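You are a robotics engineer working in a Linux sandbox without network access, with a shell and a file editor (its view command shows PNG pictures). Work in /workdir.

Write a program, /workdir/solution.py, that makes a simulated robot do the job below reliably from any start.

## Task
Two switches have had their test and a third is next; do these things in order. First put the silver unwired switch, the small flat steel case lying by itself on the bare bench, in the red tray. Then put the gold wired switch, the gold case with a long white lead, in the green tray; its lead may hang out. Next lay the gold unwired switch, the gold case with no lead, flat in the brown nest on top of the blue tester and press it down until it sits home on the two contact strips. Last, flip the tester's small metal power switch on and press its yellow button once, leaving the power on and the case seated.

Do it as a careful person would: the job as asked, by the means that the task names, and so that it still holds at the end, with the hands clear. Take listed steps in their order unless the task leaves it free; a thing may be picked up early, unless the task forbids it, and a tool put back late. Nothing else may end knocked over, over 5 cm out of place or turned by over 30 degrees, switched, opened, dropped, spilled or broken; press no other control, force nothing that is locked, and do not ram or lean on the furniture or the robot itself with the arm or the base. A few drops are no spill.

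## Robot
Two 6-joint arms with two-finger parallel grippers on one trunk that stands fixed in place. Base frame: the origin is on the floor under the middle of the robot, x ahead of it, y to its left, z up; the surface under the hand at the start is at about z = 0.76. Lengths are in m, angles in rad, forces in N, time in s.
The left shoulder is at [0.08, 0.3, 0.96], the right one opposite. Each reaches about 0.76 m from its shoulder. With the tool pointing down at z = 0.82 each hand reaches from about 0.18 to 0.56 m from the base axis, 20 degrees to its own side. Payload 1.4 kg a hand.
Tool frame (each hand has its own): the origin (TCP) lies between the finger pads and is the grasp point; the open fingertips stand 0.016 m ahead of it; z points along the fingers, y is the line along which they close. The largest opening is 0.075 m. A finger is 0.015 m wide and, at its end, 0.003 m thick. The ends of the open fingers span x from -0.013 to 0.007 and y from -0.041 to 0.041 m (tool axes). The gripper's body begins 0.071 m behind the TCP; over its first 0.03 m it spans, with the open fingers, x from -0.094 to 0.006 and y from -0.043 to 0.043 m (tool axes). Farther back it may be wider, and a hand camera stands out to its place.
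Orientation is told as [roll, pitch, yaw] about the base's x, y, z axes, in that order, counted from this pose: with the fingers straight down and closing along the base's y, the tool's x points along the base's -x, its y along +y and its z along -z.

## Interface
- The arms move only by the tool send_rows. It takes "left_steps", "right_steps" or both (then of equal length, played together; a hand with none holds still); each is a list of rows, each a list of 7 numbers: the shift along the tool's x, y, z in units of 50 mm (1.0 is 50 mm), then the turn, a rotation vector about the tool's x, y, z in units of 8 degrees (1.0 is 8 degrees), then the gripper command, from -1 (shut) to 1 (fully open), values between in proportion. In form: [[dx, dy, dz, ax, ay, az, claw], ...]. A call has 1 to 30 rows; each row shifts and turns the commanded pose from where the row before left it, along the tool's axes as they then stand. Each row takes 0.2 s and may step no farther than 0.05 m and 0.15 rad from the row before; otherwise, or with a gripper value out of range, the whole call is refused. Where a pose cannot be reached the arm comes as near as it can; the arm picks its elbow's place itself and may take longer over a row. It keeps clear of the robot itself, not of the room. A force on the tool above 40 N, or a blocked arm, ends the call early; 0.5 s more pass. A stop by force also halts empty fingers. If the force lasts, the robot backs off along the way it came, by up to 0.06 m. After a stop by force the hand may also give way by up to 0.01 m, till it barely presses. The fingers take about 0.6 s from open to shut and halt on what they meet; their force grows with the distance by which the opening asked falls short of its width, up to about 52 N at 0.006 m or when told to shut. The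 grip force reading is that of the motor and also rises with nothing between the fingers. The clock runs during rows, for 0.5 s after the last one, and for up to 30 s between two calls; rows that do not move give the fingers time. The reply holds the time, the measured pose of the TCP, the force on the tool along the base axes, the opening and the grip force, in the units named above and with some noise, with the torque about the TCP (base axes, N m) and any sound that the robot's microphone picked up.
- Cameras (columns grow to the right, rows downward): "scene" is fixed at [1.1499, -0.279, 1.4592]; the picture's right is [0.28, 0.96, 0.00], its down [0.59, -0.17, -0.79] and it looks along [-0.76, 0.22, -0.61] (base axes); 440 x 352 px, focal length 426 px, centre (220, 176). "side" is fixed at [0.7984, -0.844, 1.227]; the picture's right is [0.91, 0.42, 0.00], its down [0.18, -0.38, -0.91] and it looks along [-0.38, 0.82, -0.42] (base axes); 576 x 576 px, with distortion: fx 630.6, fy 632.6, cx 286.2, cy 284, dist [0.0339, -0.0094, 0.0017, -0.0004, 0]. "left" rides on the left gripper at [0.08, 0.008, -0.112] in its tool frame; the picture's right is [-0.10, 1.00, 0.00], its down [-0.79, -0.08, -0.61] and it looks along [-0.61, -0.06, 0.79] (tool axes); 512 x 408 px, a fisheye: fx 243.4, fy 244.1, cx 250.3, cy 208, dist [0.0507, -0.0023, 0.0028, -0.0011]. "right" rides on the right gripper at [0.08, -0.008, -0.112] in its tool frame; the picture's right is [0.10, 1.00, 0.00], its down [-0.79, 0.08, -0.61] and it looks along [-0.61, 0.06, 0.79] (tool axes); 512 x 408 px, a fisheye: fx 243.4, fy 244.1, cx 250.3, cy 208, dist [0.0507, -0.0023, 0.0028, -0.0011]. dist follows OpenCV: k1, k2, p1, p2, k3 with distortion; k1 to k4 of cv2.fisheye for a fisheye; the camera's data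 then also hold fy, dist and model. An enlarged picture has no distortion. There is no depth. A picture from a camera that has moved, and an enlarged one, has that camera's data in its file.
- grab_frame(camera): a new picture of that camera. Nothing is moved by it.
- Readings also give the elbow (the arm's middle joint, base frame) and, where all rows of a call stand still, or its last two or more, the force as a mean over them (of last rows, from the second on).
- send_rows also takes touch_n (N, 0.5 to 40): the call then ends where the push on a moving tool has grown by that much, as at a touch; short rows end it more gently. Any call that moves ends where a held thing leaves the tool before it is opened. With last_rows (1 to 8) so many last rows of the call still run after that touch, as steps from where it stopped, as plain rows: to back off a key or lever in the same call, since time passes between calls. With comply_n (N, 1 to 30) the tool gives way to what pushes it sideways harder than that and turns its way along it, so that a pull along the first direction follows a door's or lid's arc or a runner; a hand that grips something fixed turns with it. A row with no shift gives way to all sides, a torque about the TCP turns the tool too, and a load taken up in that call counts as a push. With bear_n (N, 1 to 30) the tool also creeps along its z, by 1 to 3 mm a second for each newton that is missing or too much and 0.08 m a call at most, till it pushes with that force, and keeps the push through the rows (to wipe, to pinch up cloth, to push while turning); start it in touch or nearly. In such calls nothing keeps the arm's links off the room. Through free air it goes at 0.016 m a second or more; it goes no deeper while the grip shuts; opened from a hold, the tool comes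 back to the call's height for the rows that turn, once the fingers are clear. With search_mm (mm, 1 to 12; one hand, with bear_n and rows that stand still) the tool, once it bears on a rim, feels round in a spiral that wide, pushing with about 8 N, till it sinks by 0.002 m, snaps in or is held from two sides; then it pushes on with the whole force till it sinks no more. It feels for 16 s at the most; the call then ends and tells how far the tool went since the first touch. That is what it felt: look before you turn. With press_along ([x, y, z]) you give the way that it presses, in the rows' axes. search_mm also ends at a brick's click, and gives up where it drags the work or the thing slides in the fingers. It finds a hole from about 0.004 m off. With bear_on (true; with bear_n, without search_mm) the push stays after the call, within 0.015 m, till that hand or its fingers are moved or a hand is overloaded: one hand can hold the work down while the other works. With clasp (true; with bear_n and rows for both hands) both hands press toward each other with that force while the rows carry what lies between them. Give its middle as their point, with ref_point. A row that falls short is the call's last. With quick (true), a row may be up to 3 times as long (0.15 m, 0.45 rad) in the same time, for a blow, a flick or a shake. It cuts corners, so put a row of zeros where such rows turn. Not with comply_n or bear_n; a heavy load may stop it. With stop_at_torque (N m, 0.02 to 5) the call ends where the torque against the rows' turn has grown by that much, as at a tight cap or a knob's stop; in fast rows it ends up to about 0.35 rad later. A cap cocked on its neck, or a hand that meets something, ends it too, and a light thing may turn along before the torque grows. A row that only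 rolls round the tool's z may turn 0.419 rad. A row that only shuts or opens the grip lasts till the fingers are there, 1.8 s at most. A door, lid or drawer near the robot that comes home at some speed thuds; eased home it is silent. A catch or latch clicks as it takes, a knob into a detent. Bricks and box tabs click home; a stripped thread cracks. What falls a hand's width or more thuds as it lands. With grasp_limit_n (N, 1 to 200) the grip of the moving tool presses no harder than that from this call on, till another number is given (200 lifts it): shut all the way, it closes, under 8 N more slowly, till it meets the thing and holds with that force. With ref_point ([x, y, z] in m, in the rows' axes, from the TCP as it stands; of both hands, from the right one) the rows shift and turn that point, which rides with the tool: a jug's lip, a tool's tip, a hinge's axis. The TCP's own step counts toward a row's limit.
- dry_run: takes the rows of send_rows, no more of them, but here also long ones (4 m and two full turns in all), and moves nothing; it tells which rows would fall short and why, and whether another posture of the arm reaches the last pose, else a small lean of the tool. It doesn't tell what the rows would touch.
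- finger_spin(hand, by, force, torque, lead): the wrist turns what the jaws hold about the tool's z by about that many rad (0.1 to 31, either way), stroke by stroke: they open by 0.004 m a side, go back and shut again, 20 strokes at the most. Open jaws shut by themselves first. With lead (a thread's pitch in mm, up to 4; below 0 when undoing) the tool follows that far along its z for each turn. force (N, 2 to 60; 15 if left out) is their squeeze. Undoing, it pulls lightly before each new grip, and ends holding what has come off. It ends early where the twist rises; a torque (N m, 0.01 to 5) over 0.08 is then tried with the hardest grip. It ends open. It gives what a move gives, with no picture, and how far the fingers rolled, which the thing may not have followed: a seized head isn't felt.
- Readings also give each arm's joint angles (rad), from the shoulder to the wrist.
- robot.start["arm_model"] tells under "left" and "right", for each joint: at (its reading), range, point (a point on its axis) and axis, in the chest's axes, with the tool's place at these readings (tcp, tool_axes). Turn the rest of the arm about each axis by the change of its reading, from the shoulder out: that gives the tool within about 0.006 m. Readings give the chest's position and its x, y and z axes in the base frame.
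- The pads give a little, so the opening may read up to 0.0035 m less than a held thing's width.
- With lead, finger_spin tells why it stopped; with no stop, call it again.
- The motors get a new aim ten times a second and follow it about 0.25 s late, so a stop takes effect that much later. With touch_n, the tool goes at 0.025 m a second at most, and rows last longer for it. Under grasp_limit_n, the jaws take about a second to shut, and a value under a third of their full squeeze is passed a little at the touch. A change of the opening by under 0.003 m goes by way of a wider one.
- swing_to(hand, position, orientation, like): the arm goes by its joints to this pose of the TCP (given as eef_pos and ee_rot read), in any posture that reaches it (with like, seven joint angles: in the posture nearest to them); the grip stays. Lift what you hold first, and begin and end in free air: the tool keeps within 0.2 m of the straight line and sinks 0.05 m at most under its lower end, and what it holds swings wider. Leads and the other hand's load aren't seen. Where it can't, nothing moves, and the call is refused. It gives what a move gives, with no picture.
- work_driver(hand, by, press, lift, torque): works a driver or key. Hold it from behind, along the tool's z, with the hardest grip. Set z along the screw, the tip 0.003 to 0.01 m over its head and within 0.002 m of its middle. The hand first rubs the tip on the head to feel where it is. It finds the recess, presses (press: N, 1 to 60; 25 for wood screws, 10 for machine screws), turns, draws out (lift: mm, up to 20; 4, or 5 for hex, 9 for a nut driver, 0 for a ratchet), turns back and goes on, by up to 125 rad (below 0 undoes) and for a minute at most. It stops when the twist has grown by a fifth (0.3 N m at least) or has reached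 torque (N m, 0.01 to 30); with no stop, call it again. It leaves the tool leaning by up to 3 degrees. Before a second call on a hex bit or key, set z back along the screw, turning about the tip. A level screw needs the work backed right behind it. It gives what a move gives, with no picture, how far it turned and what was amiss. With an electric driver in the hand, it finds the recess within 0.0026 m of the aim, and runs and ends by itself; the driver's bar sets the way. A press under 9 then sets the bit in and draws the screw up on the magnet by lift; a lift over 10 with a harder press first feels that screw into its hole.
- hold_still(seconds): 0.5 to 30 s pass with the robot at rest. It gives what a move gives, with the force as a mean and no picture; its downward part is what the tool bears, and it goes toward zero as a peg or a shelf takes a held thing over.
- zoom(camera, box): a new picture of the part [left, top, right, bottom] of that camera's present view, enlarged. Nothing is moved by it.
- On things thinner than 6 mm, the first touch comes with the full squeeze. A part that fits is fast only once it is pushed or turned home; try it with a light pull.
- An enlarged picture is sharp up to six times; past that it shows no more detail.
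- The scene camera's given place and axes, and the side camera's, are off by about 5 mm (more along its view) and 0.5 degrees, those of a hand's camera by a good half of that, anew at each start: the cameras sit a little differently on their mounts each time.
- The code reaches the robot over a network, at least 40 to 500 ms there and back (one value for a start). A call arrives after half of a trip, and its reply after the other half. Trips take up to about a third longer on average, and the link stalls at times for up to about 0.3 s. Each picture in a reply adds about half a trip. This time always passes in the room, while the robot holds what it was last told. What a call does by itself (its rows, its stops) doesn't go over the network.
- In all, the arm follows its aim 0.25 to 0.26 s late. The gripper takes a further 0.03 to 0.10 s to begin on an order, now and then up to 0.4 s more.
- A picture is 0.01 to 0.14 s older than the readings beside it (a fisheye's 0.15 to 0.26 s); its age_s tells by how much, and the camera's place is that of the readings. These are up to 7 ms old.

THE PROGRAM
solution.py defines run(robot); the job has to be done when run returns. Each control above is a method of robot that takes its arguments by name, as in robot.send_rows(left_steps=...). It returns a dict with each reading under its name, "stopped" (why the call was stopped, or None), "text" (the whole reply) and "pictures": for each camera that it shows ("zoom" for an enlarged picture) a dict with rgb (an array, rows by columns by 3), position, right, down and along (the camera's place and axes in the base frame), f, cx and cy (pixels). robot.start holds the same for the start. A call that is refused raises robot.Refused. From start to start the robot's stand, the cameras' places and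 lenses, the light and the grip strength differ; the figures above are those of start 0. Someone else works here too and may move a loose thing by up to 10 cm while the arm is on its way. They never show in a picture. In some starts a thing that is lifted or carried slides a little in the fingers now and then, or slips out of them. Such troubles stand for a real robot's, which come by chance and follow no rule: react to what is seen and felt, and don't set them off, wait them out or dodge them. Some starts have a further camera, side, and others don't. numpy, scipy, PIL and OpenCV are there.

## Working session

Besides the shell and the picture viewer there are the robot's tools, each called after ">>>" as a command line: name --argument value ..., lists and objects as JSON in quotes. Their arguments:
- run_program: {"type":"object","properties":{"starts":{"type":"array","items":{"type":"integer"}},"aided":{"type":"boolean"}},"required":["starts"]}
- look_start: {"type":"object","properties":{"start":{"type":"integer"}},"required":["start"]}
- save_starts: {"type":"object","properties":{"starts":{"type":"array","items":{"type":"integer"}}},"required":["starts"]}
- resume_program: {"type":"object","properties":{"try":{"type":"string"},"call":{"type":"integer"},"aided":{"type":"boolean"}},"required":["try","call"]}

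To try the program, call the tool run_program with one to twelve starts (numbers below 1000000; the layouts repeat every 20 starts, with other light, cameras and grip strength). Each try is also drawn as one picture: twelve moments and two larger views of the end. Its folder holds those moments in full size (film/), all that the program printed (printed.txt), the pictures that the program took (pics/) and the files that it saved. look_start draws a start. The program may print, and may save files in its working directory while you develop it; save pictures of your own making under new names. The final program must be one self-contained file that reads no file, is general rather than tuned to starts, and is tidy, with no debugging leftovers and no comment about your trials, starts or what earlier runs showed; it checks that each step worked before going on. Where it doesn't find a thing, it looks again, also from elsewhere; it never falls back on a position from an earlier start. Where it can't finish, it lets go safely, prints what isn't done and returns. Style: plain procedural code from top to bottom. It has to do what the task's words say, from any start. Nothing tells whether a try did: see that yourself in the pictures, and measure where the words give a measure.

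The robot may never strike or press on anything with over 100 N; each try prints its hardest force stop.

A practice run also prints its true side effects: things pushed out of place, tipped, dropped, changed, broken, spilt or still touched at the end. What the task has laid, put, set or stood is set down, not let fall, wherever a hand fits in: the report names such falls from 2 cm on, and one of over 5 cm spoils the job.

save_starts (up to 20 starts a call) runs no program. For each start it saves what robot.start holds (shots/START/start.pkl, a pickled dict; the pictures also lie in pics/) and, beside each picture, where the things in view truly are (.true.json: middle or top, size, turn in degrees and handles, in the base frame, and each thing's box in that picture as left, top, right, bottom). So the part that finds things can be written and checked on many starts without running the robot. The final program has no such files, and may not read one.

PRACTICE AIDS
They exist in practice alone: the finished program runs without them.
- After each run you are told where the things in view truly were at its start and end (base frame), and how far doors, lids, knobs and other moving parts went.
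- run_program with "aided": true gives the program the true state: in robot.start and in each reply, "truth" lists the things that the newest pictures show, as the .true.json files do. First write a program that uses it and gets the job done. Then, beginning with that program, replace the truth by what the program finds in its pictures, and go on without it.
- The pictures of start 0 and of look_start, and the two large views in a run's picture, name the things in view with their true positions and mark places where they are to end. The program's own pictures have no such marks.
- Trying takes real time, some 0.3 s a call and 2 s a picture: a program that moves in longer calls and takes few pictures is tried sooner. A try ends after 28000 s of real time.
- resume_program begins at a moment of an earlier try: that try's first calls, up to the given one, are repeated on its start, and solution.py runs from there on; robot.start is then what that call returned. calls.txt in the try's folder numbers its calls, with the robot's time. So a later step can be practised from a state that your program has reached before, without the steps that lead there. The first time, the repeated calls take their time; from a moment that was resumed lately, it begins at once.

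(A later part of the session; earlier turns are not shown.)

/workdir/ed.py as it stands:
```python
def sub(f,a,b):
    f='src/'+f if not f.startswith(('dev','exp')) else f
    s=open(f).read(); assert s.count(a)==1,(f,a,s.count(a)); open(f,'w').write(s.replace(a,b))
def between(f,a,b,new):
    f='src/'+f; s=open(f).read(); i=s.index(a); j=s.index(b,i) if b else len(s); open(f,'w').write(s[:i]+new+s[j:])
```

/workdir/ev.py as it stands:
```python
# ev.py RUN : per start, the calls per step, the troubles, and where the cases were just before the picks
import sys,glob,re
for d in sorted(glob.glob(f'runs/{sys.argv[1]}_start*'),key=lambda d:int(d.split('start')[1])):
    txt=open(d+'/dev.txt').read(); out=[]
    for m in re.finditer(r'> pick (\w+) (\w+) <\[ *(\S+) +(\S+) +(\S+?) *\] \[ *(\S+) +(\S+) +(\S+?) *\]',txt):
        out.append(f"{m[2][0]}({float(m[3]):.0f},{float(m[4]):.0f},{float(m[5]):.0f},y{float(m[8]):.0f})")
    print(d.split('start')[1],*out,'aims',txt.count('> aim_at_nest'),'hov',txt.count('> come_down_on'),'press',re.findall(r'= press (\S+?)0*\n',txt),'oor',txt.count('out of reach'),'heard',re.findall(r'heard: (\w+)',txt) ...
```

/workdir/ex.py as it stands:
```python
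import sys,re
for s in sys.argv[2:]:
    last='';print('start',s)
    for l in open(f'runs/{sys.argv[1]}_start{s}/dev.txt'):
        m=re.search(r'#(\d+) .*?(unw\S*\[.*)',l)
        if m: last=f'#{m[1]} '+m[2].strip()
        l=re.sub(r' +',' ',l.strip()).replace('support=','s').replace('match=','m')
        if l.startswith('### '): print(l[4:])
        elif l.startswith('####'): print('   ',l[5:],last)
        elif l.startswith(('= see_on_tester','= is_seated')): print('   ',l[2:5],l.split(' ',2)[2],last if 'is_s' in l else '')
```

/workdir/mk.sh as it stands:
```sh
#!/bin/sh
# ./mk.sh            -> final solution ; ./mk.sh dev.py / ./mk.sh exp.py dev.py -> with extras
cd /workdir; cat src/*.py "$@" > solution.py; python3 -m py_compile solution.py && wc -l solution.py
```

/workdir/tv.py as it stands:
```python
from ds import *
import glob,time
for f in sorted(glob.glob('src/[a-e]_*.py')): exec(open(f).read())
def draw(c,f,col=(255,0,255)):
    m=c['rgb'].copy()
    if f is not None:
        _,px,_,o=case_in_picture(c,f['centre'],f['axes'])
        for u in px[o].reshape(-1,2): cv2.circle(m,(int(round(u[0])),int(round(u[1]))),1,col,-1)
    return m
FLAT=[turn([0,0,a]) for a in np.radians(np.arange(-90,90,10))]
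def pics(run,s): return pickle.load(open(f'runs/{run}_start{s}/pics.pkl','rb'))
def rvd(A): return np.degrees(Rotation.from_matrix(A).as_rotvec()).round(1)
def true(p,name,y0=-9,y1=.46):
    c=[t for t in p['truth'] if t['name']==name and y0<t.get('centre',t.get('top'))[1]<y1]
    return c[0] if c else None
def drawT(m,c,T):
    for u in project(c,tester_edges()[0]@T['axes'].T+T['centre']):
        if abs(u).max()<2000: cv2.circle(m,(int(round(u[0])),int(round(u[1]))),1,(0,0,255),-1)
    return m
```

>>> run_program --starts '[0,2]' --aided true

```text
start 0: the program ran to its end; ended at 762 s after 652 calls; force stops 0; side effects: none; picture: runs/014_start0/film.png
truly, at the start (base frame, m): unwired switch middle [0.55, -0.23, 0.764], turned -90.0 degrees; red parts tray top [0.43, -0.15, 0.763], turned -90.0 degrees; wired switch middle [0.57, -0.34, 0.764], turned -90.0 degrees; green parts tray top [0.43, -0.4, 0.763], turned -90.0 degrees; unwired switch middle [0.51, 0.23, 0.764], turned -90.0 degrees; tester nest top [0.65, 0.232, 0.83], turned -90.0 degrees; tester power switch middle [0.643, 0.107, 0.839], turned to -18.0 degrees (shut -18.0, open 18.0); test button middle [0.647, 0.16, 0.827], slid to -0.0 (shut 0.0, open 0.004); parts tray middle [0.43, -0.4, 0.78], turned -90.0 degrees; parts tray middle [0.43, -0.15, 0.78], turned -90.0 degrees; wired switch middle [0.464, 0.549, 0.843], turned -47.0 degrees; cooling fan switch middle [0.66, -0.186, 0.852], turned to -18.0 degrees (shut -18.0, open 18.0); steel case middle [0.417, 0.581, 0.764], turned -110.0 degrees; switch lead middle [0.699, -0.241, 0.812]; heat dial middle [0.664, -0.131, 0.845], turned to 0.0 degrees (shut 0.0, open 180.0); wired switch middle [0.477,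 0.6, 0.805], turned -159.0 degrees
truly, at the end (base frame, m): unwired switch middle [0.55, -0.23, 0.764], turned -90.0 degrees; red parts tray top [0.43, -0.15, 0.763], turned -90.0 degrees; wired switch middle [0.57, -0.34, 0.764], turned -90.0 degrees; green parts tray top [0.43, -0.4, 0.763], turned -90.0 degrees; unwired switch middle [0.655, 0.192, 0.826], turned -90.0 degrees; tester nest top [0.65, 0.232, 0.83], turned -90.0 degrees; tester power switch middle [0.643, 0.107, 0.839], turned to -18.0 degrees (shut -18.0, open 18.0); test button middle [0.647, 0.16, 0.827], slid to -0.0 (shut 0.0, open 0.004); parts tray middle [0.43, -0.4, 0.78], turned -90.0 degrees; parts tray middle [0.43, -0.15, 0.78], turned -90.0 degrees; wired switch middle [0.464, 0.549, 0.843], turned -47.0 degrees; cooling fan switch middle [0.66, -0.186, 0.852], turned to -18.0 degrees (shut -18.0, open 18.0); switch lead middle [0.699, -0.241, 0.812]; heat dial middle [0.664, -0.131, 0.845], turned to 0.0 degrees (shut 0.0, open 180.0); wired switch middle [0.477, 0.6, 0.805], turned -159.0 degrees; switch bunch middle [0.623, 0.53, 0.789], turned -90.0 degrees
truly, parts that move: tester power switch turns from -18 (shut) to 18 (open) degrees: -18 at the start, -18 to -18 on the way, -18 at the end; test button slides from 0 (shut) to 4 (open) mm: -0 at the start, -0 to -0 on the way, -0 at the end; cooling fan switch turns from -18 (shut) to 18 (open) degrees: -18 at the start, -18 to -18 on the way, -18 at the end; heat dial turns from 0 (shut) to 180 (open) degrees: 0 at the start, 0 to 0 on the way, 0 at the end
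seat_in_nest: the fingers did not close on the case

start 2: the program ran to its end; ended at 586 s after 571 calls; force stops 0; side effects: none; picture: runs/014_start2/film.png
truly, at the start (base frame, m): unwired switch middle [0.5, -0.13, 0.764], turned -90.0 degrees; red parts tray top [0.38, -0.05, 0.763], turned -90.0 degrees; wired switch middle [0.52, -0.24, 0.764], turned -90.0 degrees; green parts tray top [0.38, -0.3, 0.763], turned -90.0 degrees; unwired switch middle [0.46, 0.33, 0.764], turned -90.0 degrees; tester nest top [0.6, 0.332, 0.83], turned -90.0 degrees; tester power switch middle [0.593, 0.207, 0.839], turned to -18.0 degrees (shut -18.0, open 18.0); test button middle [0.597, 0.26, 0.827], slid to -0.0 (shut 0.0, open 0.004); parts tray middle [0.38, -0.3, 0.78], turned -90.0 degrees; parts tray middle [0.38, -0.05, 0.78], turned -90.0 degrees; cooling fan switch middle [0.61, -0.086, 0.852], turned to -18.0 degrees (shut -18.0, open 18.0); switch lead middle [0.649, -0.141, 0.812]; heat dial middle [0.614, -0.031, 0.845], turned to 0.0 degrees (shut 0.0, open 180.0); wired switch middle [0.414, 0.649, 0.843], turned -47.0 degrees; switch bunch middle [0.636, 0.582, 0.805], turned -90.0 degrees; switch bunch middle [0.573, 0.63, 0.789], turned -90.0 degrees
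truly, at the end (base frame, m): unwired switch middle [0.5, -0.13, 0.764], turned -90.0 degrees; red parts tray top [0.38, -0.05, 0.763], turned -90.0 degrees; wired switch middle [0.52, -0.24, 0.764], turned -90.0 degrees; green parts tray top [0.38, -0.3, 0.763], turned -90.0 degrees; unwired switch middle [0.602, 0.332, 0.834], turned -89.0 degrees; tester nest top [0.6, 0.332, 0.83], turned -90.0 degrees; tester power switch middle [0.593, 0.207, 0.839], turned to -18.0 degrees (shut -18.0, open 18.0); test button middle [0.597, 0.26, 0.827], slid to -0.0 (shut 0.0, open 0.004); parts tray middle [0.38, -0.3, 0.78], turned -90.0 degrees; parts tray middle [0.38, -0.05, 0.78], turned -90.0 degrees; cooling fan switch middle [0.61, -0.086, 0.852], turned to -18.0 degrees (shut -18.0, open 18.0); switch lead middle [0.649, -0.141, 0.812]; heat dial middle [0.614, -0.031, 0.845], turned to 0.0 degrees (shut 0.0, open 180.0); wired switch middle [0.414, 0.649, 0.843], turned -47.0 degrees; switch bunch middle [0.636, 0.582, 0.805], turned -90.0 degrees; switch bunch middle [0.573, 0.63, 0.789], turned -90.0 degrees
truly, parts that move: tester power switch turns from -18 (shut) to 18 (open) degrees: -18 at the start, -18 to -18 on the way, -18 at the end; test button slides from 0 (shut) to 4 (open) mm: -0 at the start, -0 to 2.8 on the way, -0 at the end; cooling fan switch turns from -18 (shut) to 18 (open) degrees: -18 at the start, -18 to -18 on the way, -18 at the end; heat dial turns from 0 (shut) to 180 (open) degrees: 0 at the start, 0 to 0 on the way, 0 at the end
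```

```bash
cd /workdir && python3 ex.py 014 0 2 | cut -c1-100; python3 mkreg.py 014
```

```text
start 0
offset (-5, 0)
    see <[-4. 0.6 4. ] [-0.5 11.9 -3.8] > 
    is_ False #18 unw[645, 233, 835] y-94 t10
offset (5, 0)
    see <[-4.7 0.7 4.1] [-0.2 9.5 -3.9] > 
    see <[ 7.3 -0.2 4. ] [ 0.4 -8.1 0.6] > 
    is_ False #41 unw[655, 232, 835] y-90 t11
offset (0, 5)
    see <[ 5.7 -0.1 4.1] [ 1. -13.4 1.3] > 
    see <[1.5 5.4 4. ] [ 5.4 -2.5 -2.5] > 
    is_ False #58 unw[651, 238, 835] y-93 t5
offset (0, -4.5)
    see <[1.6 5.3 4.1] [ 5.7 -2.6 -2.3] > 
    see <[ 1.5 -5. 4. ] [-4.7 -6. 0.7] > 
    is_ False #75 unw[650, 227, 835] y-90 t5
offset (-8, 3)
    see <[ 0.4 -5. 4.1] [-4.8 -2.7 0.4] > 
    see <[-4.7 4.3 4. ] [ 0.5 -2.1 1. ] > 
    is_ False #92 unw[642, 237, 836] y-89 t0
offset (9, -8)
    see <[-4.8 4.4 4.1] [-0.1 -2.4 0.6] > 
    see <[11.5 -7.9 4. ] [-0.2 -3.3 -0.7] > 
    is_ False #109 unw[659, 224, 836] y-90 t0
offset (2, -42)
    see <[11.1 -7.9 4.1] [-1. -2.9 -1.8] > 
    see <[-14. -1.2 4. ] [ 3.8 11.8 6.6] > 
    is_ False #126 unw[654, 190, 826] y-88 t0
offset (45, 10)
    see <[ 3.1 -41. -3.8] [ 0.9 -0. 1.8] > 
    amiss the fingers did not close on the case #134 unw[654, 190, 826] y-88 t0
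    see <[ 3.1 -39.5 -3.8] [ 0.7 -0.1 0.8] > 
    amiss the fingers did not close on the case #142 unw[654, 192, 826] y-88 t0
    see <[ 3.7 -39.8 -3.8] [ 0.6 -0. 0.4] > 
    amiss the fingers did not close on the case #150 unw[654, 191, 826] y-88 t0
offset (0, 0)
    see <[ 3.9 -39.3 -3.8] [ 1.2 -0. 1.1] > 
    amiss the fingers did not close on the case #158 unw[654, 192, 826] y-89 t0
    see <[ 3.8 -39.3 -3.8] [ 1.1 -0.1 1. ] > 
    amiss the fingers did not close on the case #166 unw[654, 192, 826] y-89 t0
    see <[ 3.9 -39.3 -3.8] [ 1.2 -0.1 1.2] > 
    amiss the fingers did not close on the case #174 unw[654, 192, 826] y-89 t0
    is_ False #178 unw[654, 192, 826] y-89 t0
    see <[ 3.8 -40. -3.8] [ 1. -0.1 1.5] > 
start 2
offset (-5, 0)
    see <[-0.7 -0.4 4. ] [0.6 9.2 1.8] > 
    is_ False #16 unw[596, 332, 834] y-90 t10
offset (5, 0)
    see <[-3.7 -0.3 4.1] [-0.4 8. -0.1] > 
    see <[ 4.9 -2.3 4. ] [-0.2 -6.7 0.6] > 
    is_ False #32 unw[604, 330, 834] y-89 t10
offset (0, 5)
    see <[ 4.9 -2.3 4. ] [ 0.6 -6.6 2. ] > 
    see <[2.3 4.3 4. ] [ 6. -2.7 -2.1] > 
    is_ False #49 unw[602, 336, 835] y-94 t5
offset (0, -4.5)
    see <[2.5 4.3 4. ] [ 6.7 -4.2 -2. ] > 
    see <[ 2.5 -4.7 4. ] [-0.8 -2.3 -1.5] > 
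    is_ False #66 unw[601, 327, 835] y-91 t5
offset (-8, 3)
    see <[ 3.1 -4.7 4. ] [-1. -5.3 -1.7] > 
    see <[-4.7 3.1 4. ] [-0.8 -2. -0.2] > 
    is_ False #83 unw[592, 335, 836] y-88 t0
offset (9, -8)
    see <[-5.1 3. 4. ] [-0.7 -1.8 0.1] > 
    see <[11.6 -7.4 4. ] [ 0.8 -3.5 1.6] > 
    is_ False #99 unw[609, 325, 836] y-90 t0
offset (2, -42)
    see <[11.5 -7.5 4.1] [ 1. -3.5 1.7] > 
    is_ False #116 unw[602, 288, 826] y-90 t0
offset (45, 10)
    see <[ 1.5 -43.2 -3.8] [-0.5 0.1 -1.4] > 
    amiss the fingers did not close on the case #124 unw[602, 288, 826] y-90 t0
    see <[ 1.8 -44.4 -3.8] [ 1.2 -0.2 0.3] > 
    amiss the fingers did not close on the case #131 unw[602, 287, 826] y-89 t0
    see <[ 4. -48.2 -3.8] [ 1.2 -0.2 -0.1] > 
    amiss the fingers did not close on the case #138 unw[604, 284, 826] y-91 t0
offset (0, 0)
    see <[ 5.2 -47.9 -3.8] [ 1.1 -0.1 -3.2] > 
    amiss the fingers did not close on the case #145 unw[605, 283, 826] y-94 t0
    see <[ 2.4 -48.1 -3.8] [ -1.3 -2.1 -17.2] > 
    see <[-0.6 0.5 4. ] [ 0.5 -3.4 1.5] > 
    is_ True #161 unw[600, 332, 834] y-89 t0
    see <[-0.6 0.3 4. ] [-0.3 -3.5 0.6] > 
    is_ True #165 unw[600, 332, 834] y-89 t0
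    is_ True #165 unw[600, 332, 834] y-89 t0
    see <[1.1 0.4 4. ] [-0.2 -3.5 0.7] > 
    is_ True #168 unw[602, 332, 834] y-89 t0
Counter({'lying': 156, 'held': 129, 'nest': 106})
```

```bash
cd /workdir
./mk.sh dev.py
```

```text
1290 solution.py
```

>>> run_program --starts '[20,21,22,23,24,25,26,27]' --aided true

```text
start 20: the program ran to its end; ended at 354 s after 261 calls; force stops 0; side effects: none; picture: runs/015_start20/film.png
truly, at the start (base frame, m): unwired switch middle [0.55, -0.23, 0.764], turned -90.0 degrees; red parts tray top [0.43, -0.15, 0.763], turned -90.0 degrees; wired switch middle [0.57, -0.34, 0.764], turned -90.0 degrees; green parts tray top [0.43, -0.4, 0.763], turned -90.0 degrees; unwired switch middle [0.51, 0.23, 0.764], turned -90.0 degrees; tester nest top [0.65, 0.232, 0.83], turned -90.0 degrees; tester power switch middle [0.643, 0.107, 0.839], turned to -18.0 degrees (shut -18.0, open 18.0); test button middle [0.647, 0.16, 0.827], slid to -0.0 (shut 0.0, open 0.004); parts tray middle [0.43, -0.4, 0.78], turned -90.0 degrees; parts tray middle [0.43, -0.15, 0.78], turned -90.0 degrees; wired switch middle [0.464, 0.549, 0.843], turned -47.0 degrees; cooling fan switch middle [0.66, -0.186, 0.852], turned to -18.0 degrees (shut -18.0, open 18.0); steel case middle [0.417, 0.581, 0.764], turned -110.0 degrees; switch lead middle [0.699, -0.241, 0.812]; heat dial middle [0.664, -0.131, 0.845], turned to 0.0 degrees (shut 0.0, open 180.0); wired switch middle [0.477, 0.6, 0.805], turned -159.0 degrees
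truly, at the end (base frame, m): unwired switch middle [0.426, -0.146, 0.768], turned -91.0 degrees; red parts tray top [0.43, -0.147, 0.763], turned -90.0 degrees; wired switch middle [0.42, -0.402, 0.77], turned -94.0 degrees; green parts tray top [0.433, -0.401, 0.763], turned -90.0 degrees; unwired switch middle [0.653, 0.232, 0.834], turned -89.0 degrees; tester nest top [0.65, 0.232, 0.83], turned -90.0 degrees; tester power switch middle [0.651, 0.107, 0.839], turned to 18.0 degrees (shut -18.0, open 18.0); test button middle [0.647, 0.16, 0.827], slid to -0.0 (shut 0.0, open 0.004); switch lead middle [0.557, -0.31, 0.822]; parts tray middle [0.433, -0.401, 0.78], turned -90.0 degrees; parts tray middle [0.43, -0.147, 0.78], turned -90.0 degrees; cooling fan switch middle [0.66, -0.186, 0.852], turned to -18.0 degrees (shut -18.0, open 18.0); heat dial middle [0.664, -0.131, 0.845], turned to 0.0 degrees (shut 0.0, open 180.0); switch bunch middle [0.623, 0.53, 0.789], turned -90.0 degrees; white sleeve bunch middle [0.625, 0.558, 0.822], turned -87.0 degrees; switch bunch middle [0.686, 0.482, 0.805], turned -90.0 degrees
truly, parts that move: tester power switch turns from -18 (shut) to 18 (open) degrees: -18 at the start, -18 to 18 on the way, 18 at the end; test button slides from 0 (shut) to 4 (open) mm: -0 at the start, -0 to 4 on the way, -0 at the end; cooling fan switch turns from -18 (shut) to 18 (open) degrees: -18 at the start, -18 to -18 on the way, -18 at the end; heat dial turns from 0 (shut) to 180 (open) degrees: 0 at the start, 0 to 0 on the way, 0 at the end

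start 21: the program ran to its end; ended at 270 s after 233 calls; force stops 0; side effects: none; picture: runs/015_start21/film.png
truly, at the start (base frame, m): unwired switch middle [0.55, -0.13, 0.764], turned -90.0 degrees; red parts tray top [0.43, -0.05, 0.763], turned -90.0 degrees; wired switch middle [0.57, -0.24, 0.764], turned -90.0 degrees; green parts tray top [0.43, -0.3, 0.763], turned -90.0 degrees; unwired switch middle [0.51, 0.33, 0.764], turned -90.0 degrees; tester nest top [0.65, 0.332, 0.83], turned -90.0 degrees; tester power switch middle [0.643, 0.207, 0.839], turned to -18.0 degrees (shut -18.0, open 18.0); test button middle [0.647, 0.26, 0.827], slid to -0.0 (shut 0.0, open 0.004); parts tray middle [0.43, -0.3, 0.78], turned -90.0 degrees; parts tray middle [0.43, -0.05, 0.78], turned -90.0 degrees; cooling fan switch middle [0.66, -0.086, 0.852], turned to -18.0 degrees (shut -18.0, open 18.0); switch lead middle [0.699, -0.141, 0.812]; wired switch middle [0.464, 0.649, 0.843], turned -47.0 degrees; heat dial middle [0.664, -0.031, 0.845], turned to 0.0 degrees (shut 0.0, open 180.0); switch bunch middle [0.623, 0.63, 0.789], turned -90.0 degrees; switch bunch middle [0.686, 0.582, 0.805], turned -90.0 degrees
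truly, at the end (base frame, m): unwired switch middle [0.425, -0.049, 0.768], turned -87.0 degrees; red parts tray top [0.431, -0.051, 0.763], turned -90.0 degrees; wired switch middle [0.422, -0.306, 0.77], turned -95.0 degrees; green parts tray top [0.434, -0.305, 0.763], turned -90.0 degrees; unwired switch middle [0.653, 0.332, 0.834], turned -90.0 degrees; tester nest top [0.65, 0.332, 0.83], turned -90.0 degrees; tester power switch middle [0.651, 0.207, 0.839], turned to 18.0 degrees (shut -18.0, open 18.0); test button middle [0.647, 0.26, 0.827], slid to -0.0 (shut 0.0, open 0.004); parts tray middle [0.434, -0.305, 0.78], turned -90.0 degrees; switch lead middle [0.559, -0.215, 0.822]; parts tray middle [0.431, -0.051, 0.78], turned -90.0 degrees; cooling fan switch middle [0.66, -0.086, 0.852], turned to -18.0 degrees (shut -18.0, open 18.0); wired switch middle [0.464, 0.649, 0.843], turned -47.0 degrees; heat dial middle [0.664, -0.031, 0.845], turned to 0.0 degrees (shut 0.0, open 180.0); switch bunch middle [0.623, 0.63, 0.789], turned -90.0 degrees; switch bunch middle [0.686, 0.582, 0.805], turned -90.0 degrees
truly, parts that move: tester power switch turns from -18 (shut) to 18 (open) degrees: -18 at the start, -18 to 18 on the way, 18 at the end; test button slides from 0 (shut) to 4 (open) mm: -0 at the start, -0 to 4 on the way, -0 at the end; cooling fan switch turns from -18 (shut) to 18 (open) degrees: -18 at the start, -18 to -18 on the way, -18 at the end; heat dial turns from 0 (shut) to 180 (open) degrees: 0 at the start, 0 to 0 on the way, 0 at the end

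start 22: the program ran to its end; ended at 268 s after 230 calls; force stops 0; side effects: none; picture: runs/015_start22/film.png
truly, at the start (base frame, m): unwired switch middle [0.5, -0.13, 0.764], turned -90.0 degrees; red parts tray top [0.38, -0.05, 0.763], turned -90.0 degrees; wired switch middle [0.52, -0.24, 0.764], turned -90.0 degrees; green parts tray top [0.38, -0.3, 0.763], turned -90.0 degrees; unwired switch middle [0.46, 0.33, 0.764], turned -90.0 degrees; tester nest top [0.6, 0.332, 0.83], turned -90.0 degrees; tester power switch middle [0.593, 0.207, 0.839], turned to -18.0 degrees (shut -18.0, open 18.0); test button middle [0.597, 0.26, 0.827], slid to -0.0 (shut 0.0, open 0.004); parts tray middle [0.38, -0.3, 0.78], turned -90.0 degrees; parts tray middle [0.38, -0.05, 0.78], turned -90.0 degrees; cooling fan switch middle [0.61, -0.086, 0.852], turned to -18.0 degrees (shut -18.0, open 18.0); switch lead middle [0.649, -0.141, 0.812]; heat dial middle [0.614, -0.031, 0.845], turned to 0.0 degrees (shut 0.0, open 180.0); wired switch middle [0.414, 0.649, 0.843], turned -47.0 degrees; switch bunch middle [0.636, 0.582, 0.805], turned -90.0 degrees; switch bunch middle [0.573, 0.63, 0.789], turned -90.0 degrees
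truly, at the end (base frame, m): unwired switch middle [0.381, -0.052, 0.768], turned -93.0 degrees; red parts tray top [0.383, -0.054, 0.763], turned -90.0 degrees; wired switch middle [0.363, -0.295, 0.77], turned -96.0 degrees; green parts tray top [0.384, -0.295, 0.763], turned -90.0 degrees; unwired switch middle [0.601, 0.334, 0.834], turned -90.0 degrees; tester nest top [0.6, 0.332, 0.83], turned -90.0 degrees; tester power switch middle [0.601, 0.207, 0.839], turned to 17.9 degrees (shut -18.0, open 18.0); test button middle [0.597, 0.26, 0.827], slid to -0.0 (shut 0.0, open 0.004); parts tray middle [0.384, -0.295, 0.78], turned -90.0 degrees; switch lead middle [0.505, -0.209, 0.82]; parts tray middle [0.383, -0.054, 0.78], turned -90.0 degrees; cooling fan switch middle [0.61, -0.086, 0.852], turned to -18.0 degrees (shut -18.0, open 18.0); heat dial middle [0.614, -0.031, 0.845], turned to 0.0 degrees (shut 0.0, open 180.0); switch bunch middle [0.636, 0.582, 0.805], turned -90.0 degrees; switch bunch middle [0.573, 0.63, 0.789], turned -90.0 degrees; white sleeve bunch middle [0.64, 0.629, 0.828], turned -91.0 degrees
truly, parts that move: tester power switch turns from -18 (shut) to 18 (open) degrees: -18 at the start, -18 to 17.9 on the way, 17.9 at the end; test button slides from 0 (shut) to 4 (open) mm: -0 at the start, -0 to 4 on the way, -0 at the end; cooling fan switch turns from -18 (shut) to 18 (open) degrees: -18 at the start, -18 to -18 on the way, -18 at the end; heat dial turns from 0 (shut) to 180 (open) degrees: 0 at the start, 0 to 0 on the way, 0 at the end

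start 23: the program ran to its end; ended at 344 s after 227 calls; force stops 0; side effects: none; picture: runs/015_start23/film.png
truly, at the start (base frame, m): unwired switch middle [0.55, -0.23, 0.764], turned -90.0 degrees; red parts tray top [0.43, -0.15, 0.763], turned -90.0 degrees; wired switch middle [0.57, -0.34, 0.764], turned -90.0 degrees; green parts tray top [0.43, -0.4, 0.763], turned -90.0 degrees; unwired switch middle [0.51, 0.23, 0.764], turned -90.0 degrees; tester nest top [0.65, 0.232, 0.83], turned -90.0 degrees; tester power switch middle [0.643, 0.107, 0.839], turned to -18.0 degrees (shut -18.0, open 18.0); test button middle [0.647, 0.16, 0.827], slid to -0.0 (shut 0.0, open 0.004); parts tray middle [0.43, -0.4, 0.78], turned -90.0 degrees; parts tray middle [0.43, -0.15, 0.78], turned -90.0 degrees; wired switch middle [0.464, 0.549, 0.843], turned -47.0 degrees; cooling fan switch middle [0.66, -0.186, 0.852], turned to -18.0 degrees (shut -18.0, open 18.0); steel case middle [0.417, 0.581, 0.764], turned -110.0 degrees; switch lead middle [0.699, -0.241, 0.812]; wired switch middle [0.477, 0.6, 0.805], turned -159.0 degrees; switch bunch middle [0.623, 0.53, 0.789], turned -90.0 degrees
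truly, at the end (base frame, m): unwired switch middle [0.426, -0.151, 0.768], turned -88.0 degrees; red parts tray top [0.431, -0.151, 0.763], turned -90.0 degrees; wired switch middle [0.417, -0.397, 0.77], turned -92.0 degrees; green parts tray top [0.431, -0.395, 0.763], turned -90.0 degrees; unwired switch middle [0.652, 0.233, 0.834], turned -90.0 degrees; tester nest top [0.65, 0.232, 0.83], turned -90.0 degrees; tester power switch middle [0.651, 0.107, 0.839], turned to 18.0 degrees (shut -18.0, open 18.0); test button middle [0.647, 0.16, 0.827], slid to -0.0 (shut 0.0, open 0.004); switch lead middle [0.556, -0.305, 0.822]; parts tray middle [0.431, -0.395, 0.78], turned -90.0 degrees; parts tray middle [0.431, -0.151, 0.78], turned -90.0 degrees; wired switch middle [0.464, 0.549, 0.843], turned -47.0 degrees; cooling fan switch middle [0.66, -0.186, 0.852], turned to -18.0 degrees (shut -18.0, open 18.0); heat dial middle [0.664, -0.131, 0.845], turned to 0.0 degrees (shut 0.0, open 180.0); wired switch middle [0.477, 0.6, 0.805], turned -159.0 degrees; switch bunch middle [0.623, 0.53, 0.789], turned -90.0 degrees
truly, parts that move: tester power switch turns from -18 (shut) to 18 (open) degrees: -18 at the start, -18 to 18 on the way, 18 at the end; test button slides from 0 (shut) to 4 (open) mm: -0 at the start, -0 to 4 on the way, -0 at the end; cooling fan switch turns from -18 (shut) to 18 (open) degrees: -18 at the start, -18 to -18 on the way, -18 at the end; heat dial turns from 0 (shut) to 180 (open) degrees: 0 at the start, 0 to 0 on the way, 0 at the end

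start 24: the program ran to its end; ended at 345 s after 233 calls; force stops 0; side effects: none; picture: runs/015_start24/film.png
truly, at the start (base frame, m): unwired switch middle [0.55, -0.13, 0.764], turned -90.0 degrees; red parts tray top [0.43, -0.05, 0.763], turned -90.0 degrees; wired switch middle [0.57, -0.24, 0.764], turned -90.0 degrees; green parts tray top [0.43, -0.3, 0.763], turned -90.0 degrees; unwired switch middle [0.51, 0.33, 0.764], turned -90.0 degrees; tester nest top [0.65, 0.332, 0.83], turned -90.0 degrees; tester power switch middle [0.643, 0.207, 0.839], turned to -18.0 degrees (shut -18.0, open 18.0); test button middle [0.647, 0.26, 0.827], slid to -0.0 (shut 0.0, open 0.004); parts tray middle [0.43, -0.3, 0.78], turned -90.0 degrees; parts tray middle [0.43, -0.05, 0.78], turned -90.0 degrees; cooling fan switch middle [0.66, -0.086, 0.852], turned to -18.0 degrees (shut -18.0, open 18.0); switch lead middle [0.699, -0.141, 0.812]; wired switch middle [0.464, 0.649, 0.843], turned -47.0 degrees; heat dial middle [0.664, -0.031, 0.845], turned to 0.0 degrees (shut 0.0, open 180.0); switch bunch middle [0.623, 0.63, 0.789], turned -90.0 degrees; switch bunch middle [0.686, 0.582, 0.805], turned -90.0 degrees
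truly, at the end (base frame, m): unwired switch middle [0.424, -0.051, 0.768], turned -91.0 degrees; red parts tray top [0.43, -0.05, 0.763], turned -90.0 degrees; wired switch middle [0.415, -0.306, 0.77], turned -101.0 degrees; green parts tray top [0.434, -0.305, 0.763], turned -90.0 degrees; unwired switch middle [0.653, 0.332, 0.834], turned -90.0 degrees; tester nest top [0.65, 0.332, 0.83], turned -90.0 degrees; tester power switch middle [0.651, 0.207, 0.839], turned to 18.0 degrees (shut -18.0, open 18.0); test button middle [0.647, 0.26, 0.827], slid to -0.0 (shut 0.0, open 0.004); parts tray middle [0.434, -0.305, 0.78], turned -90.0 degrees; switch lead middle [0.554, -0.222, 0.82]; parts tray middle [0.43, -0.05, 0.78], turned -90.0 degrees; cooling fan switch middle [0.66, -0.086, 0.852], turned to -18.0 degrees (shut -18.0, open 18.0); wired switch middle [0.464, 0.649, 0.843], turned -47.0 degrees; heat dial middle [0.664, -0.031, 0.845], turned to 0.0 degrees (shut 0.0, open 180.0); switch bunch middle [0.623, 0.63, 0.789], turned -90.0 degrees; switch bunch middle [0.686, 0.582, 0.805], turned -90.0 degrees
truly, parts that move: tester power switch turns from -18 (shut) to 18 (open) degrees: -18 at the start, -18 to 18 on the way, 18 at the end; test button slides from 0 (shut) to 4 (open) mm: -0 at the start, -0 to 4 on the way, -0 at the end; cooling fan switch turns from -18 (shut) to 18 (open) degrees: -18 at the start, -18 to -18 on the way, -18 at the end; heat dial turns from 0 (shut) to 180 (open) degrees: 0 at the start, 0 to 0 on the way, 0 at the end

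start 25: the program ran to its end; ended at 271 s after 231 calls; force stops 0; side effects: none; picture: runs/015_start25/film.png
truly, at the start (base frame, m): unwired switch middle [0.55, -0.18, 0.764], turned -90.0 degrees; red parts tray top [0.43, -0.1, 0.763], turned -90.0 degrees; wired switch middle [0.57, -0.29, 0.764], turned -90.0 degrees; green parts tray top [0.43, -0.35, 0.763], turned -90.0 degrees; unwired switch middle [0.51, 0.28, 0.764], turned -90.0 degrees; tester nest top [0.65, 0.282, 0.83], turned -90.0 degrees; tester power switch middle [0.643, 0.157, 0.839], turned to -18.0 degrees (shut -18.0, open 18.0); test button middle [0.647, 0.21, 0.827], slid to -0.0 (shut 0.0, open 0.004); parts tray middle [0.43, -0.35, 0.78], turned -90.0 degrees; parts tray middle [0.43, -0.1, 0.78], turned -90.0 degrees; wired switch middle [0.464, 0.599, 0.843], turned -47.0 degrees; cooling fan switch middle [0.66, -0.136, 0.852], turned to -18.0 degrees (shut -18.0, open 18.0); switch lead middle [0.699, -0.191, 0.812]; heat dial middle [0.664, -0.081, 0.845], turned to 0.0 degrees (shut 0.0, open 180.0); steel case middle [0.417, 0.631, 0.764], turned -110.0 degrees; switch bunch middle [0.623, 0.58, 0.789], turned -90.0 degrees
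truly, at the end (base frame, m): unwired switch middle [0.426, -0.103, 0.768], turned -86.0 degrees; red parts tray top [0.431, -0.103, 0.763], turned -90.0 degrees; wired switch middle [0.412, -0.346, 0.77], turned -96.0 degrees; green parts tray top [0.433, -0.345, 0.763], turned -90.0 degrees; unwired switch middle [0.653, 0.281, 0.834], turned -89.0 degrees; tester nest top [0.65, 0.282, 0.83], turned -90.0 degrees; tester power switch middle [0.651, 0.157, 0.839], turned to 18.0 degrees (shut -18.0, open 18.0); test button middle [0.647, 0.21, 0.827], slid to -0.0 (shut 0.0, open 0.004); parts tray middle [0.433, -0.345, 0.78], turned -90.0 degrees; switch lead middle [0.554, -0.26, 0.82]; parts tray middle [0.431, -0.103, 0.78], turned -90.0 degrees; cooling fan switch middle [0.66, -0.136, 0.852], turned to -18.0 degrees (shut -18.0, open 18.0); wired switch middle [0.464, 0.599, 0.843], turned -47.0 degrees; heat dial middle [0.664, -0.081, 0.845], turned to 0.0 degrees (shut 0.0, open 180.0); switch bunch middle [0.623, 0.58, 0.789], turned -90.0 degrees; switch bunch middle [0.686, 0.532, 0.805], turned -90.0 degrees
truly, parts that move: tester power switch turns from -18 (shut) to 18 (open) degrees: -18 at the start, -18 to 18 on the way, 18 at the end; test button slides from 0 (shut) to 4 (open) mm: -0 at the start, -0 to 4 on the way, -0 at the end; cooling fan switch turns from -18 (shut) to 18 (open) degrees: -18 at the start, -18 to -18 on the way, -18 at the end; heat dial turns from 0 (shut) to 180 (open) degrees: 0 at the start, 0 to 0 on the way, 0 at the end

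start 26: the program ran to its end; ended at 265 s after 229 calls; force stops 0; side effects: none; picture: runs/015_start26/film.png
truly, at the start (base frame, m): unwired switch middle [0.55, -0.23, 0.764], turned -90.0 degrees; red parts tray top [0.43, -0.15, 0.763], turned -90.0 degrees; wired switch middle [0.57, -0.34, 0.764], turned -90.0 degrees; green parts tray top [0.43, -0.4, 0.763], turned -90.0 degrees; unwired switch middle [0.51, 0.23, 0.764], turned -90.0 degrees; tester nest top [0.65, 0.232, 0.83], turned -90.0 degrees; tester power switch middle [0.643, 0.107, 0.839], turned to -18.0 degrees (shut -18.0, open 18.0); test button middle [0.647, 0.16, 0.827], slid to -0.0 (shut 0.0, open 0.004); parts tray middle [0.43, -0.4, 0.78], turned -90.0 degrees; parts tray middle [0.43, -0.15, 0.78], turned -90.0 degrees; wired switch middle [0.464, 0.549, 0.843], turned -47.0 degrees; cooling fan switch middle [0.66, -0.186, 0.852], turned to -18.0 degrees (shut -18.0, open 18.0); steel case middle [0.417, 0.581, 0.764], turned -110.0 degrees; switch lead middle [0.699, -0.241, 0.812]; heat dial middle [0.664, -0.131, 0.845], turned to 0.0 degrees (shut 0.0, open 180.0); wired switch middle [0.477, 0.6, 0.805], turned -159.0 degrees
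truly, at the end (base frame, m): unwired switch middle [0.43, -0.148, 0.768], turned -88.0 degrees; red parts tray top [0.431, -0.15, 0.763], turned -90.0 degrees; wired switch middle [0.412, -0.404, 0.77], turned -93.0 degrees; green parts tray top [0.433, -0.401, 0.763], turned -90.0 degrees; unwired switch middle [0.651, 0.232, 0.834], turned -90.0 degrees; tester nest top [0.65, 0.232, 0.83], turned -90.0 degrees; tester power switch middle [0.651, 0.107, 0.839], turned to 17.9 degrees (shut -18.0, open 18.0); test button middle [0.647, 0.16, 0.827], slid to -0.0 (shut 0.0, open 0.004); switch lead middle [0.552, -0.313, 0.82]; parts tray middle [0.433, -0.401, 0.78], turned -90.0 degrees; parts tray middle [0.431, -0.15, 0.78], turned -90.0 degrees; wired switch middle [0.464, 0.549, 0.843], turned -47.0 degrees; cooling fan switch middle [0.66, -0.186, 0.852], turned to -18.0 degrees (shut -18.0, open 18.0); heat dial middle [0.664, -0.131, 0.845], turned to 0.0 degrees (shut 0.0, open 180.0); wired switch middle [0.477, 0.6, 0.805], turned -159.0 degrees; switch bunch middle [0.623, 0.53, 0.789], turned -90.0 degrees
truly, parts that move: tester power switch turns from -18 (shut) to 18 (open) degrees: -18 at the start, -18 to 17.9 on the way, 17.9 at the end; test button slides from 0 (shut) to 4 (open) mm: -0 at the start, -0 to 4 on the way, -0 at the end; cooling fan switch turns from -18 (shut) to 18 (open) degrees: -18 at the start, -18 to -18 on the way, -18 at the end; heat dial turns from 0 (shut) to 180 (open) degrees: 0 at the start, 0 to 0 on the way, 0 at the end

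start 27: the program ran to its end; ended at 296 s after 230 calls; force stops 0; side effects: none; picture: runs/015_start27/film.png
truly, at the start (base frame, m): unwired switch middle [0.55, -0.13, 0.764], turned -90.0 degrees; red parts tray top [0.43, -0.05, 0.763], turned -90.0 degrees; wired switch middle [0.57, -0.24, 0.764], turned -90.0 degrees; green parts tray top [0.43, -0.3, 0.763], turned -90.0 degrees; unwired switch middle [0.51, 0.33, 0.764], turned -90.0 degrees; tester nest top [0.65, 0.332, 0.83], turned -90.0 degrees; tester power switch middle [0.643, 0.207, 0.839], turned to -18.0 degrees (shut -18.0, open 18.0); test button middle [0.647, 0.26, 0.827], slid to -0.0 (shut 0.0, open 0.004); parts tray middle [0.43, -0.3, 0.78], turned -90.0 degrees; parts tray middle [0.43, -0.05, 0.78], turned -90.0 degrees; cooling fan switch middle [0.66, -0.086, 0.852], turned to -18.0 degrees (shut -18.0, open 18.0); switch lead middle [0.699, -0.141, 0.812]; wired switch middle [0.464, 0.649, 0.843], turned -47.0 degrees; heat dial middle [0.664, -0.031, 0.845], turned to 0.0 degrees (shut 0.0, open 180.0); switch bunch middle [0.623, 0.63, 0.789], turned -90.0 degrees; steel case middle [0.417, 0.681, 0.764], turned -110.0 degrees
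truly, at the end (base frame, m): unwired switch middle [0.431, -0.051, 0.768], turned -93.0 degrees; red parts tray top [0.433, -0.054, 0.763], turned -90.0 degrees; wired switch middle [0.423, -0.297, 0.771], turned -95.0 degrees; green parts tray top [0.433, -0.296, 0.763], turned -90.0 degrees; unwired switch middle [0.653, 0.332, 0.834], turned -91.0 degrees; tester nest top [0.65, 0.332, 0.83], turned -90.0 degrees; tester power switch middle [0.651, 0.207, 0.839], turned to 17.9 degrees (shut -18.0, open 18.0); test button middle [0.647, 0.26, 0.827], slid to -0.0 (shut 0.0, open 0.004); parts tray middle [0.433, -0.296, 0.78], turned -90.0 degrees; switch lead middle [0.561, -0.205, 0.822]; parts tray middle [0.433, -0.054, 0.78], turned -90.0 degrees; cooling fan switch middle [0.66, -0.086, 0.852], turned to -18.0 degrees (shut -18.0, open 18.0); wired switch middle [0.464, 0.649, 0.843], turned -47.0 degrees; heat dial middle [0.664, -0.031, 0.845], turned to 0.0 degrees (shut 0.0, open 180.0); switch bunch middle [0.623, 0.63, 0.789], turned -90.0 degrees; switch bunch middle [0.686, 0.582, 0.805], turned -90.0 degrees
truly, parts that move: tester power switch turns from -18 (shut) to 18 (open) degrees: -18 at the start, -18 to 17.9 on the way, 17.9 at the end; test button slides from 0 (shut) to 4 (open) mm: -0 at the start, -0 to 4 on the way, -0 at the end; cooling fan switch turns from -18 (shut) to 18 (open) degrees: -18 at the start, -18 to -18 on the way, -18 at the end; heat dial turns from 0 (shut) to 180 (open) degrees: 0 at the start, 0 to 0 on the way, 0 at the end
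```

```bash
cd /workdir && python3 ev.py 015 | sed 's/.*aims/aims/' ; cat > t15.py <<'E'
import re,glob,sys,numpy as np
for d in sorted(sum([glob.glob(f'runs/{r}_start*') for r in sys.argv[1:]],[])):
    txt=open(d+'/dev.txt').read()
    for m in re.finditer(r'> press left 10\n',txt):
        a,b=txt[:m.start()],txt[m.end():]
        U=lambda t:[list(map(int,x.split(','))) for x in re.findall(r'unw\[(.*?)\]',t)]
        P=lambda t:[(np.array(p.split(),float),np.array(r.split(),float),np.array(f.split(),float)) for p,r,f in re.findall(r' l t=\S+ p=\[(.*?)\] r=\[(.*?)\] F=\[(.*?)\]',t)]
        n=600 if U(a)[-1][0]<625 else 650; p0=P(a)[-1]; p1,p2=P(b)[:2]
        print(d[5:],'x',U(a)[-1][0]-n,'->',U(b)[0][0]-n,'read',(p1[0]-p0[0]).round(1),'pitch',p0[1][1],round(p1[1][1]-p0[1][1],1),'F',p0[2][0],p1[2][[0,2]])
E
python3 t15.py 012 015; python3 - <<'E'
import cv2,glob,numpy as np
ims=[]
for s in (20,21,24,25,27,22):
    m=cv2.imread(sorted(glob.glob(f'runs/015_start{s}/film/*.png'))[-1]); hsv=cv2.cvtColor(m,cv2.COLOR_BGR2HSV)
    k=(abs(hsv[...,0].astype(int)-24)<7)&(hsv[...,1]>130)&(hsv[...,2]>190); k[:,:m.shape[1]*2//5]=0
    n,l,st,c=cv2.connectedComponentsWithStats(k.astype(np.uint8)); c=c[1+st[1:,4].argmax()]
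    ims.append(cv2.resize(cv2.rotate(cv2.getRectSubPix(m,(110,100),(c[0]+20,c[1]+30)),cv2.ROTATE_180),None,fx=2,fy=2,interpolation=cv2.INTER_CUBIC))
cv2.imwrite('v.png',np.hstack(ims))
E
```

```text
aims 6 hov 3 press ['9.11', '5.45'] oor 0 heard ['click', 'click'] []
aims 3 hov 3 press ['10.12', '6.12'] oor 0 heard ['click', 'click'] []
aims 3 hov 3 press ['11.75', '6.55'] oor 0 heard ['click', 'click'] []
aims 3 hov 3 press ['8.98', '4.49'] oor 0 heard ['click', 'click'] []
aims 3 hov 3 press ['9.69', '4.2'] oor 0 heard ['click', 'click'] []
aims 3 hov 3 press ['10.28', '5.79'] oor 0 heard ['click', 'click'] []
aims 3 hov 3 press ['8.3', '5.46'] oor 0 heard ['click', 'click'] []
aims 3 hov 3 press ['10.34', '4.75'] oor 0 heard ['click', 'click'] []
012_start0 x 1 -> 1 read [-1.6 -1.7 -4.8] pitch -45.8 -0.3 F -1.2 [-3.   8.2]
012_start10 x 2 -> 3 read [-1.3  0.1 -6.3] pitch -47.1 -0.1 F 1.2 [-1.   7.3]
012_start12 x 0 -> 1 read [-2.1 -1.3 -5.5] pitch -43.0 -0.1 F 1.5 [0.2 9.4]
012_start15 x -2 -> -1 read [-0.6 -1.3 -4.8] pitch -43.9 0.0 F -1.2 [-5.7  9.5]
012_start17 x -1 -> 0 read [-1.3 -0.4 -5.1] pitch -44.5 0.1 F 1.3 [-2.4  9.7]
012_start18 x 0 -> 2 read [ 0.2 -2.1 -3.9] pitch -44.0 -0.4 F -0.2 [-2.3  9. ]
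012_start19 x 2 -> 3 read [-0.3  0.5 -4.8] pitch -43.9 -0.4 F 1.3 [ 1.3 10.5]
012_start6 x 0 -> 1 read [-0.1 -0.6 -4.7] pitch -41.6 -0.4 F -0.9 [-3.1  8.8]
015_start20 x 1 -> 3 read [-0.1 -1.7 -3.9] pitch -45.4 -0.6 F -0.3 [1.1 9.1]
015_start21 x 1 -> 3 read [ 0.  -0.6 -3.5] pitch -41.0 -0.5 F -1.3 [-1.3 10.1]
015_start22 x 0 -> 1 read [-2.3  1.4 -6.5] pitch -36.7 0.4 F -0.7 [-3.4 11.8]
015_start23 x 1 -> 2 read [-0.8 -1.4 -4.8] pitch -44.6 -0.2 F -1.7 [-1.4  9. ]
015_start24 x 1 -> 3 read [-0.1  0.1 -4.2] pitch -43.7 -0.4 F 0.9 [-3.   9.7]
015_start25 x 2 -> 3 read [-1.8 -0.7 -5.9] pitch -40.2 0.2 F 0.1 [-4.2 10.3]
015_start26 x 0 -> 1 read [-2.  -1.4 -6.3] pitch -41.5 0.1 F -3.3 [-3.1  8.3]
015_start27 x 2 -> 3 read [-1.2  0.3 -5.2] pitch -40.7 0.0 F 2.8 [-0.6 10.3]
```

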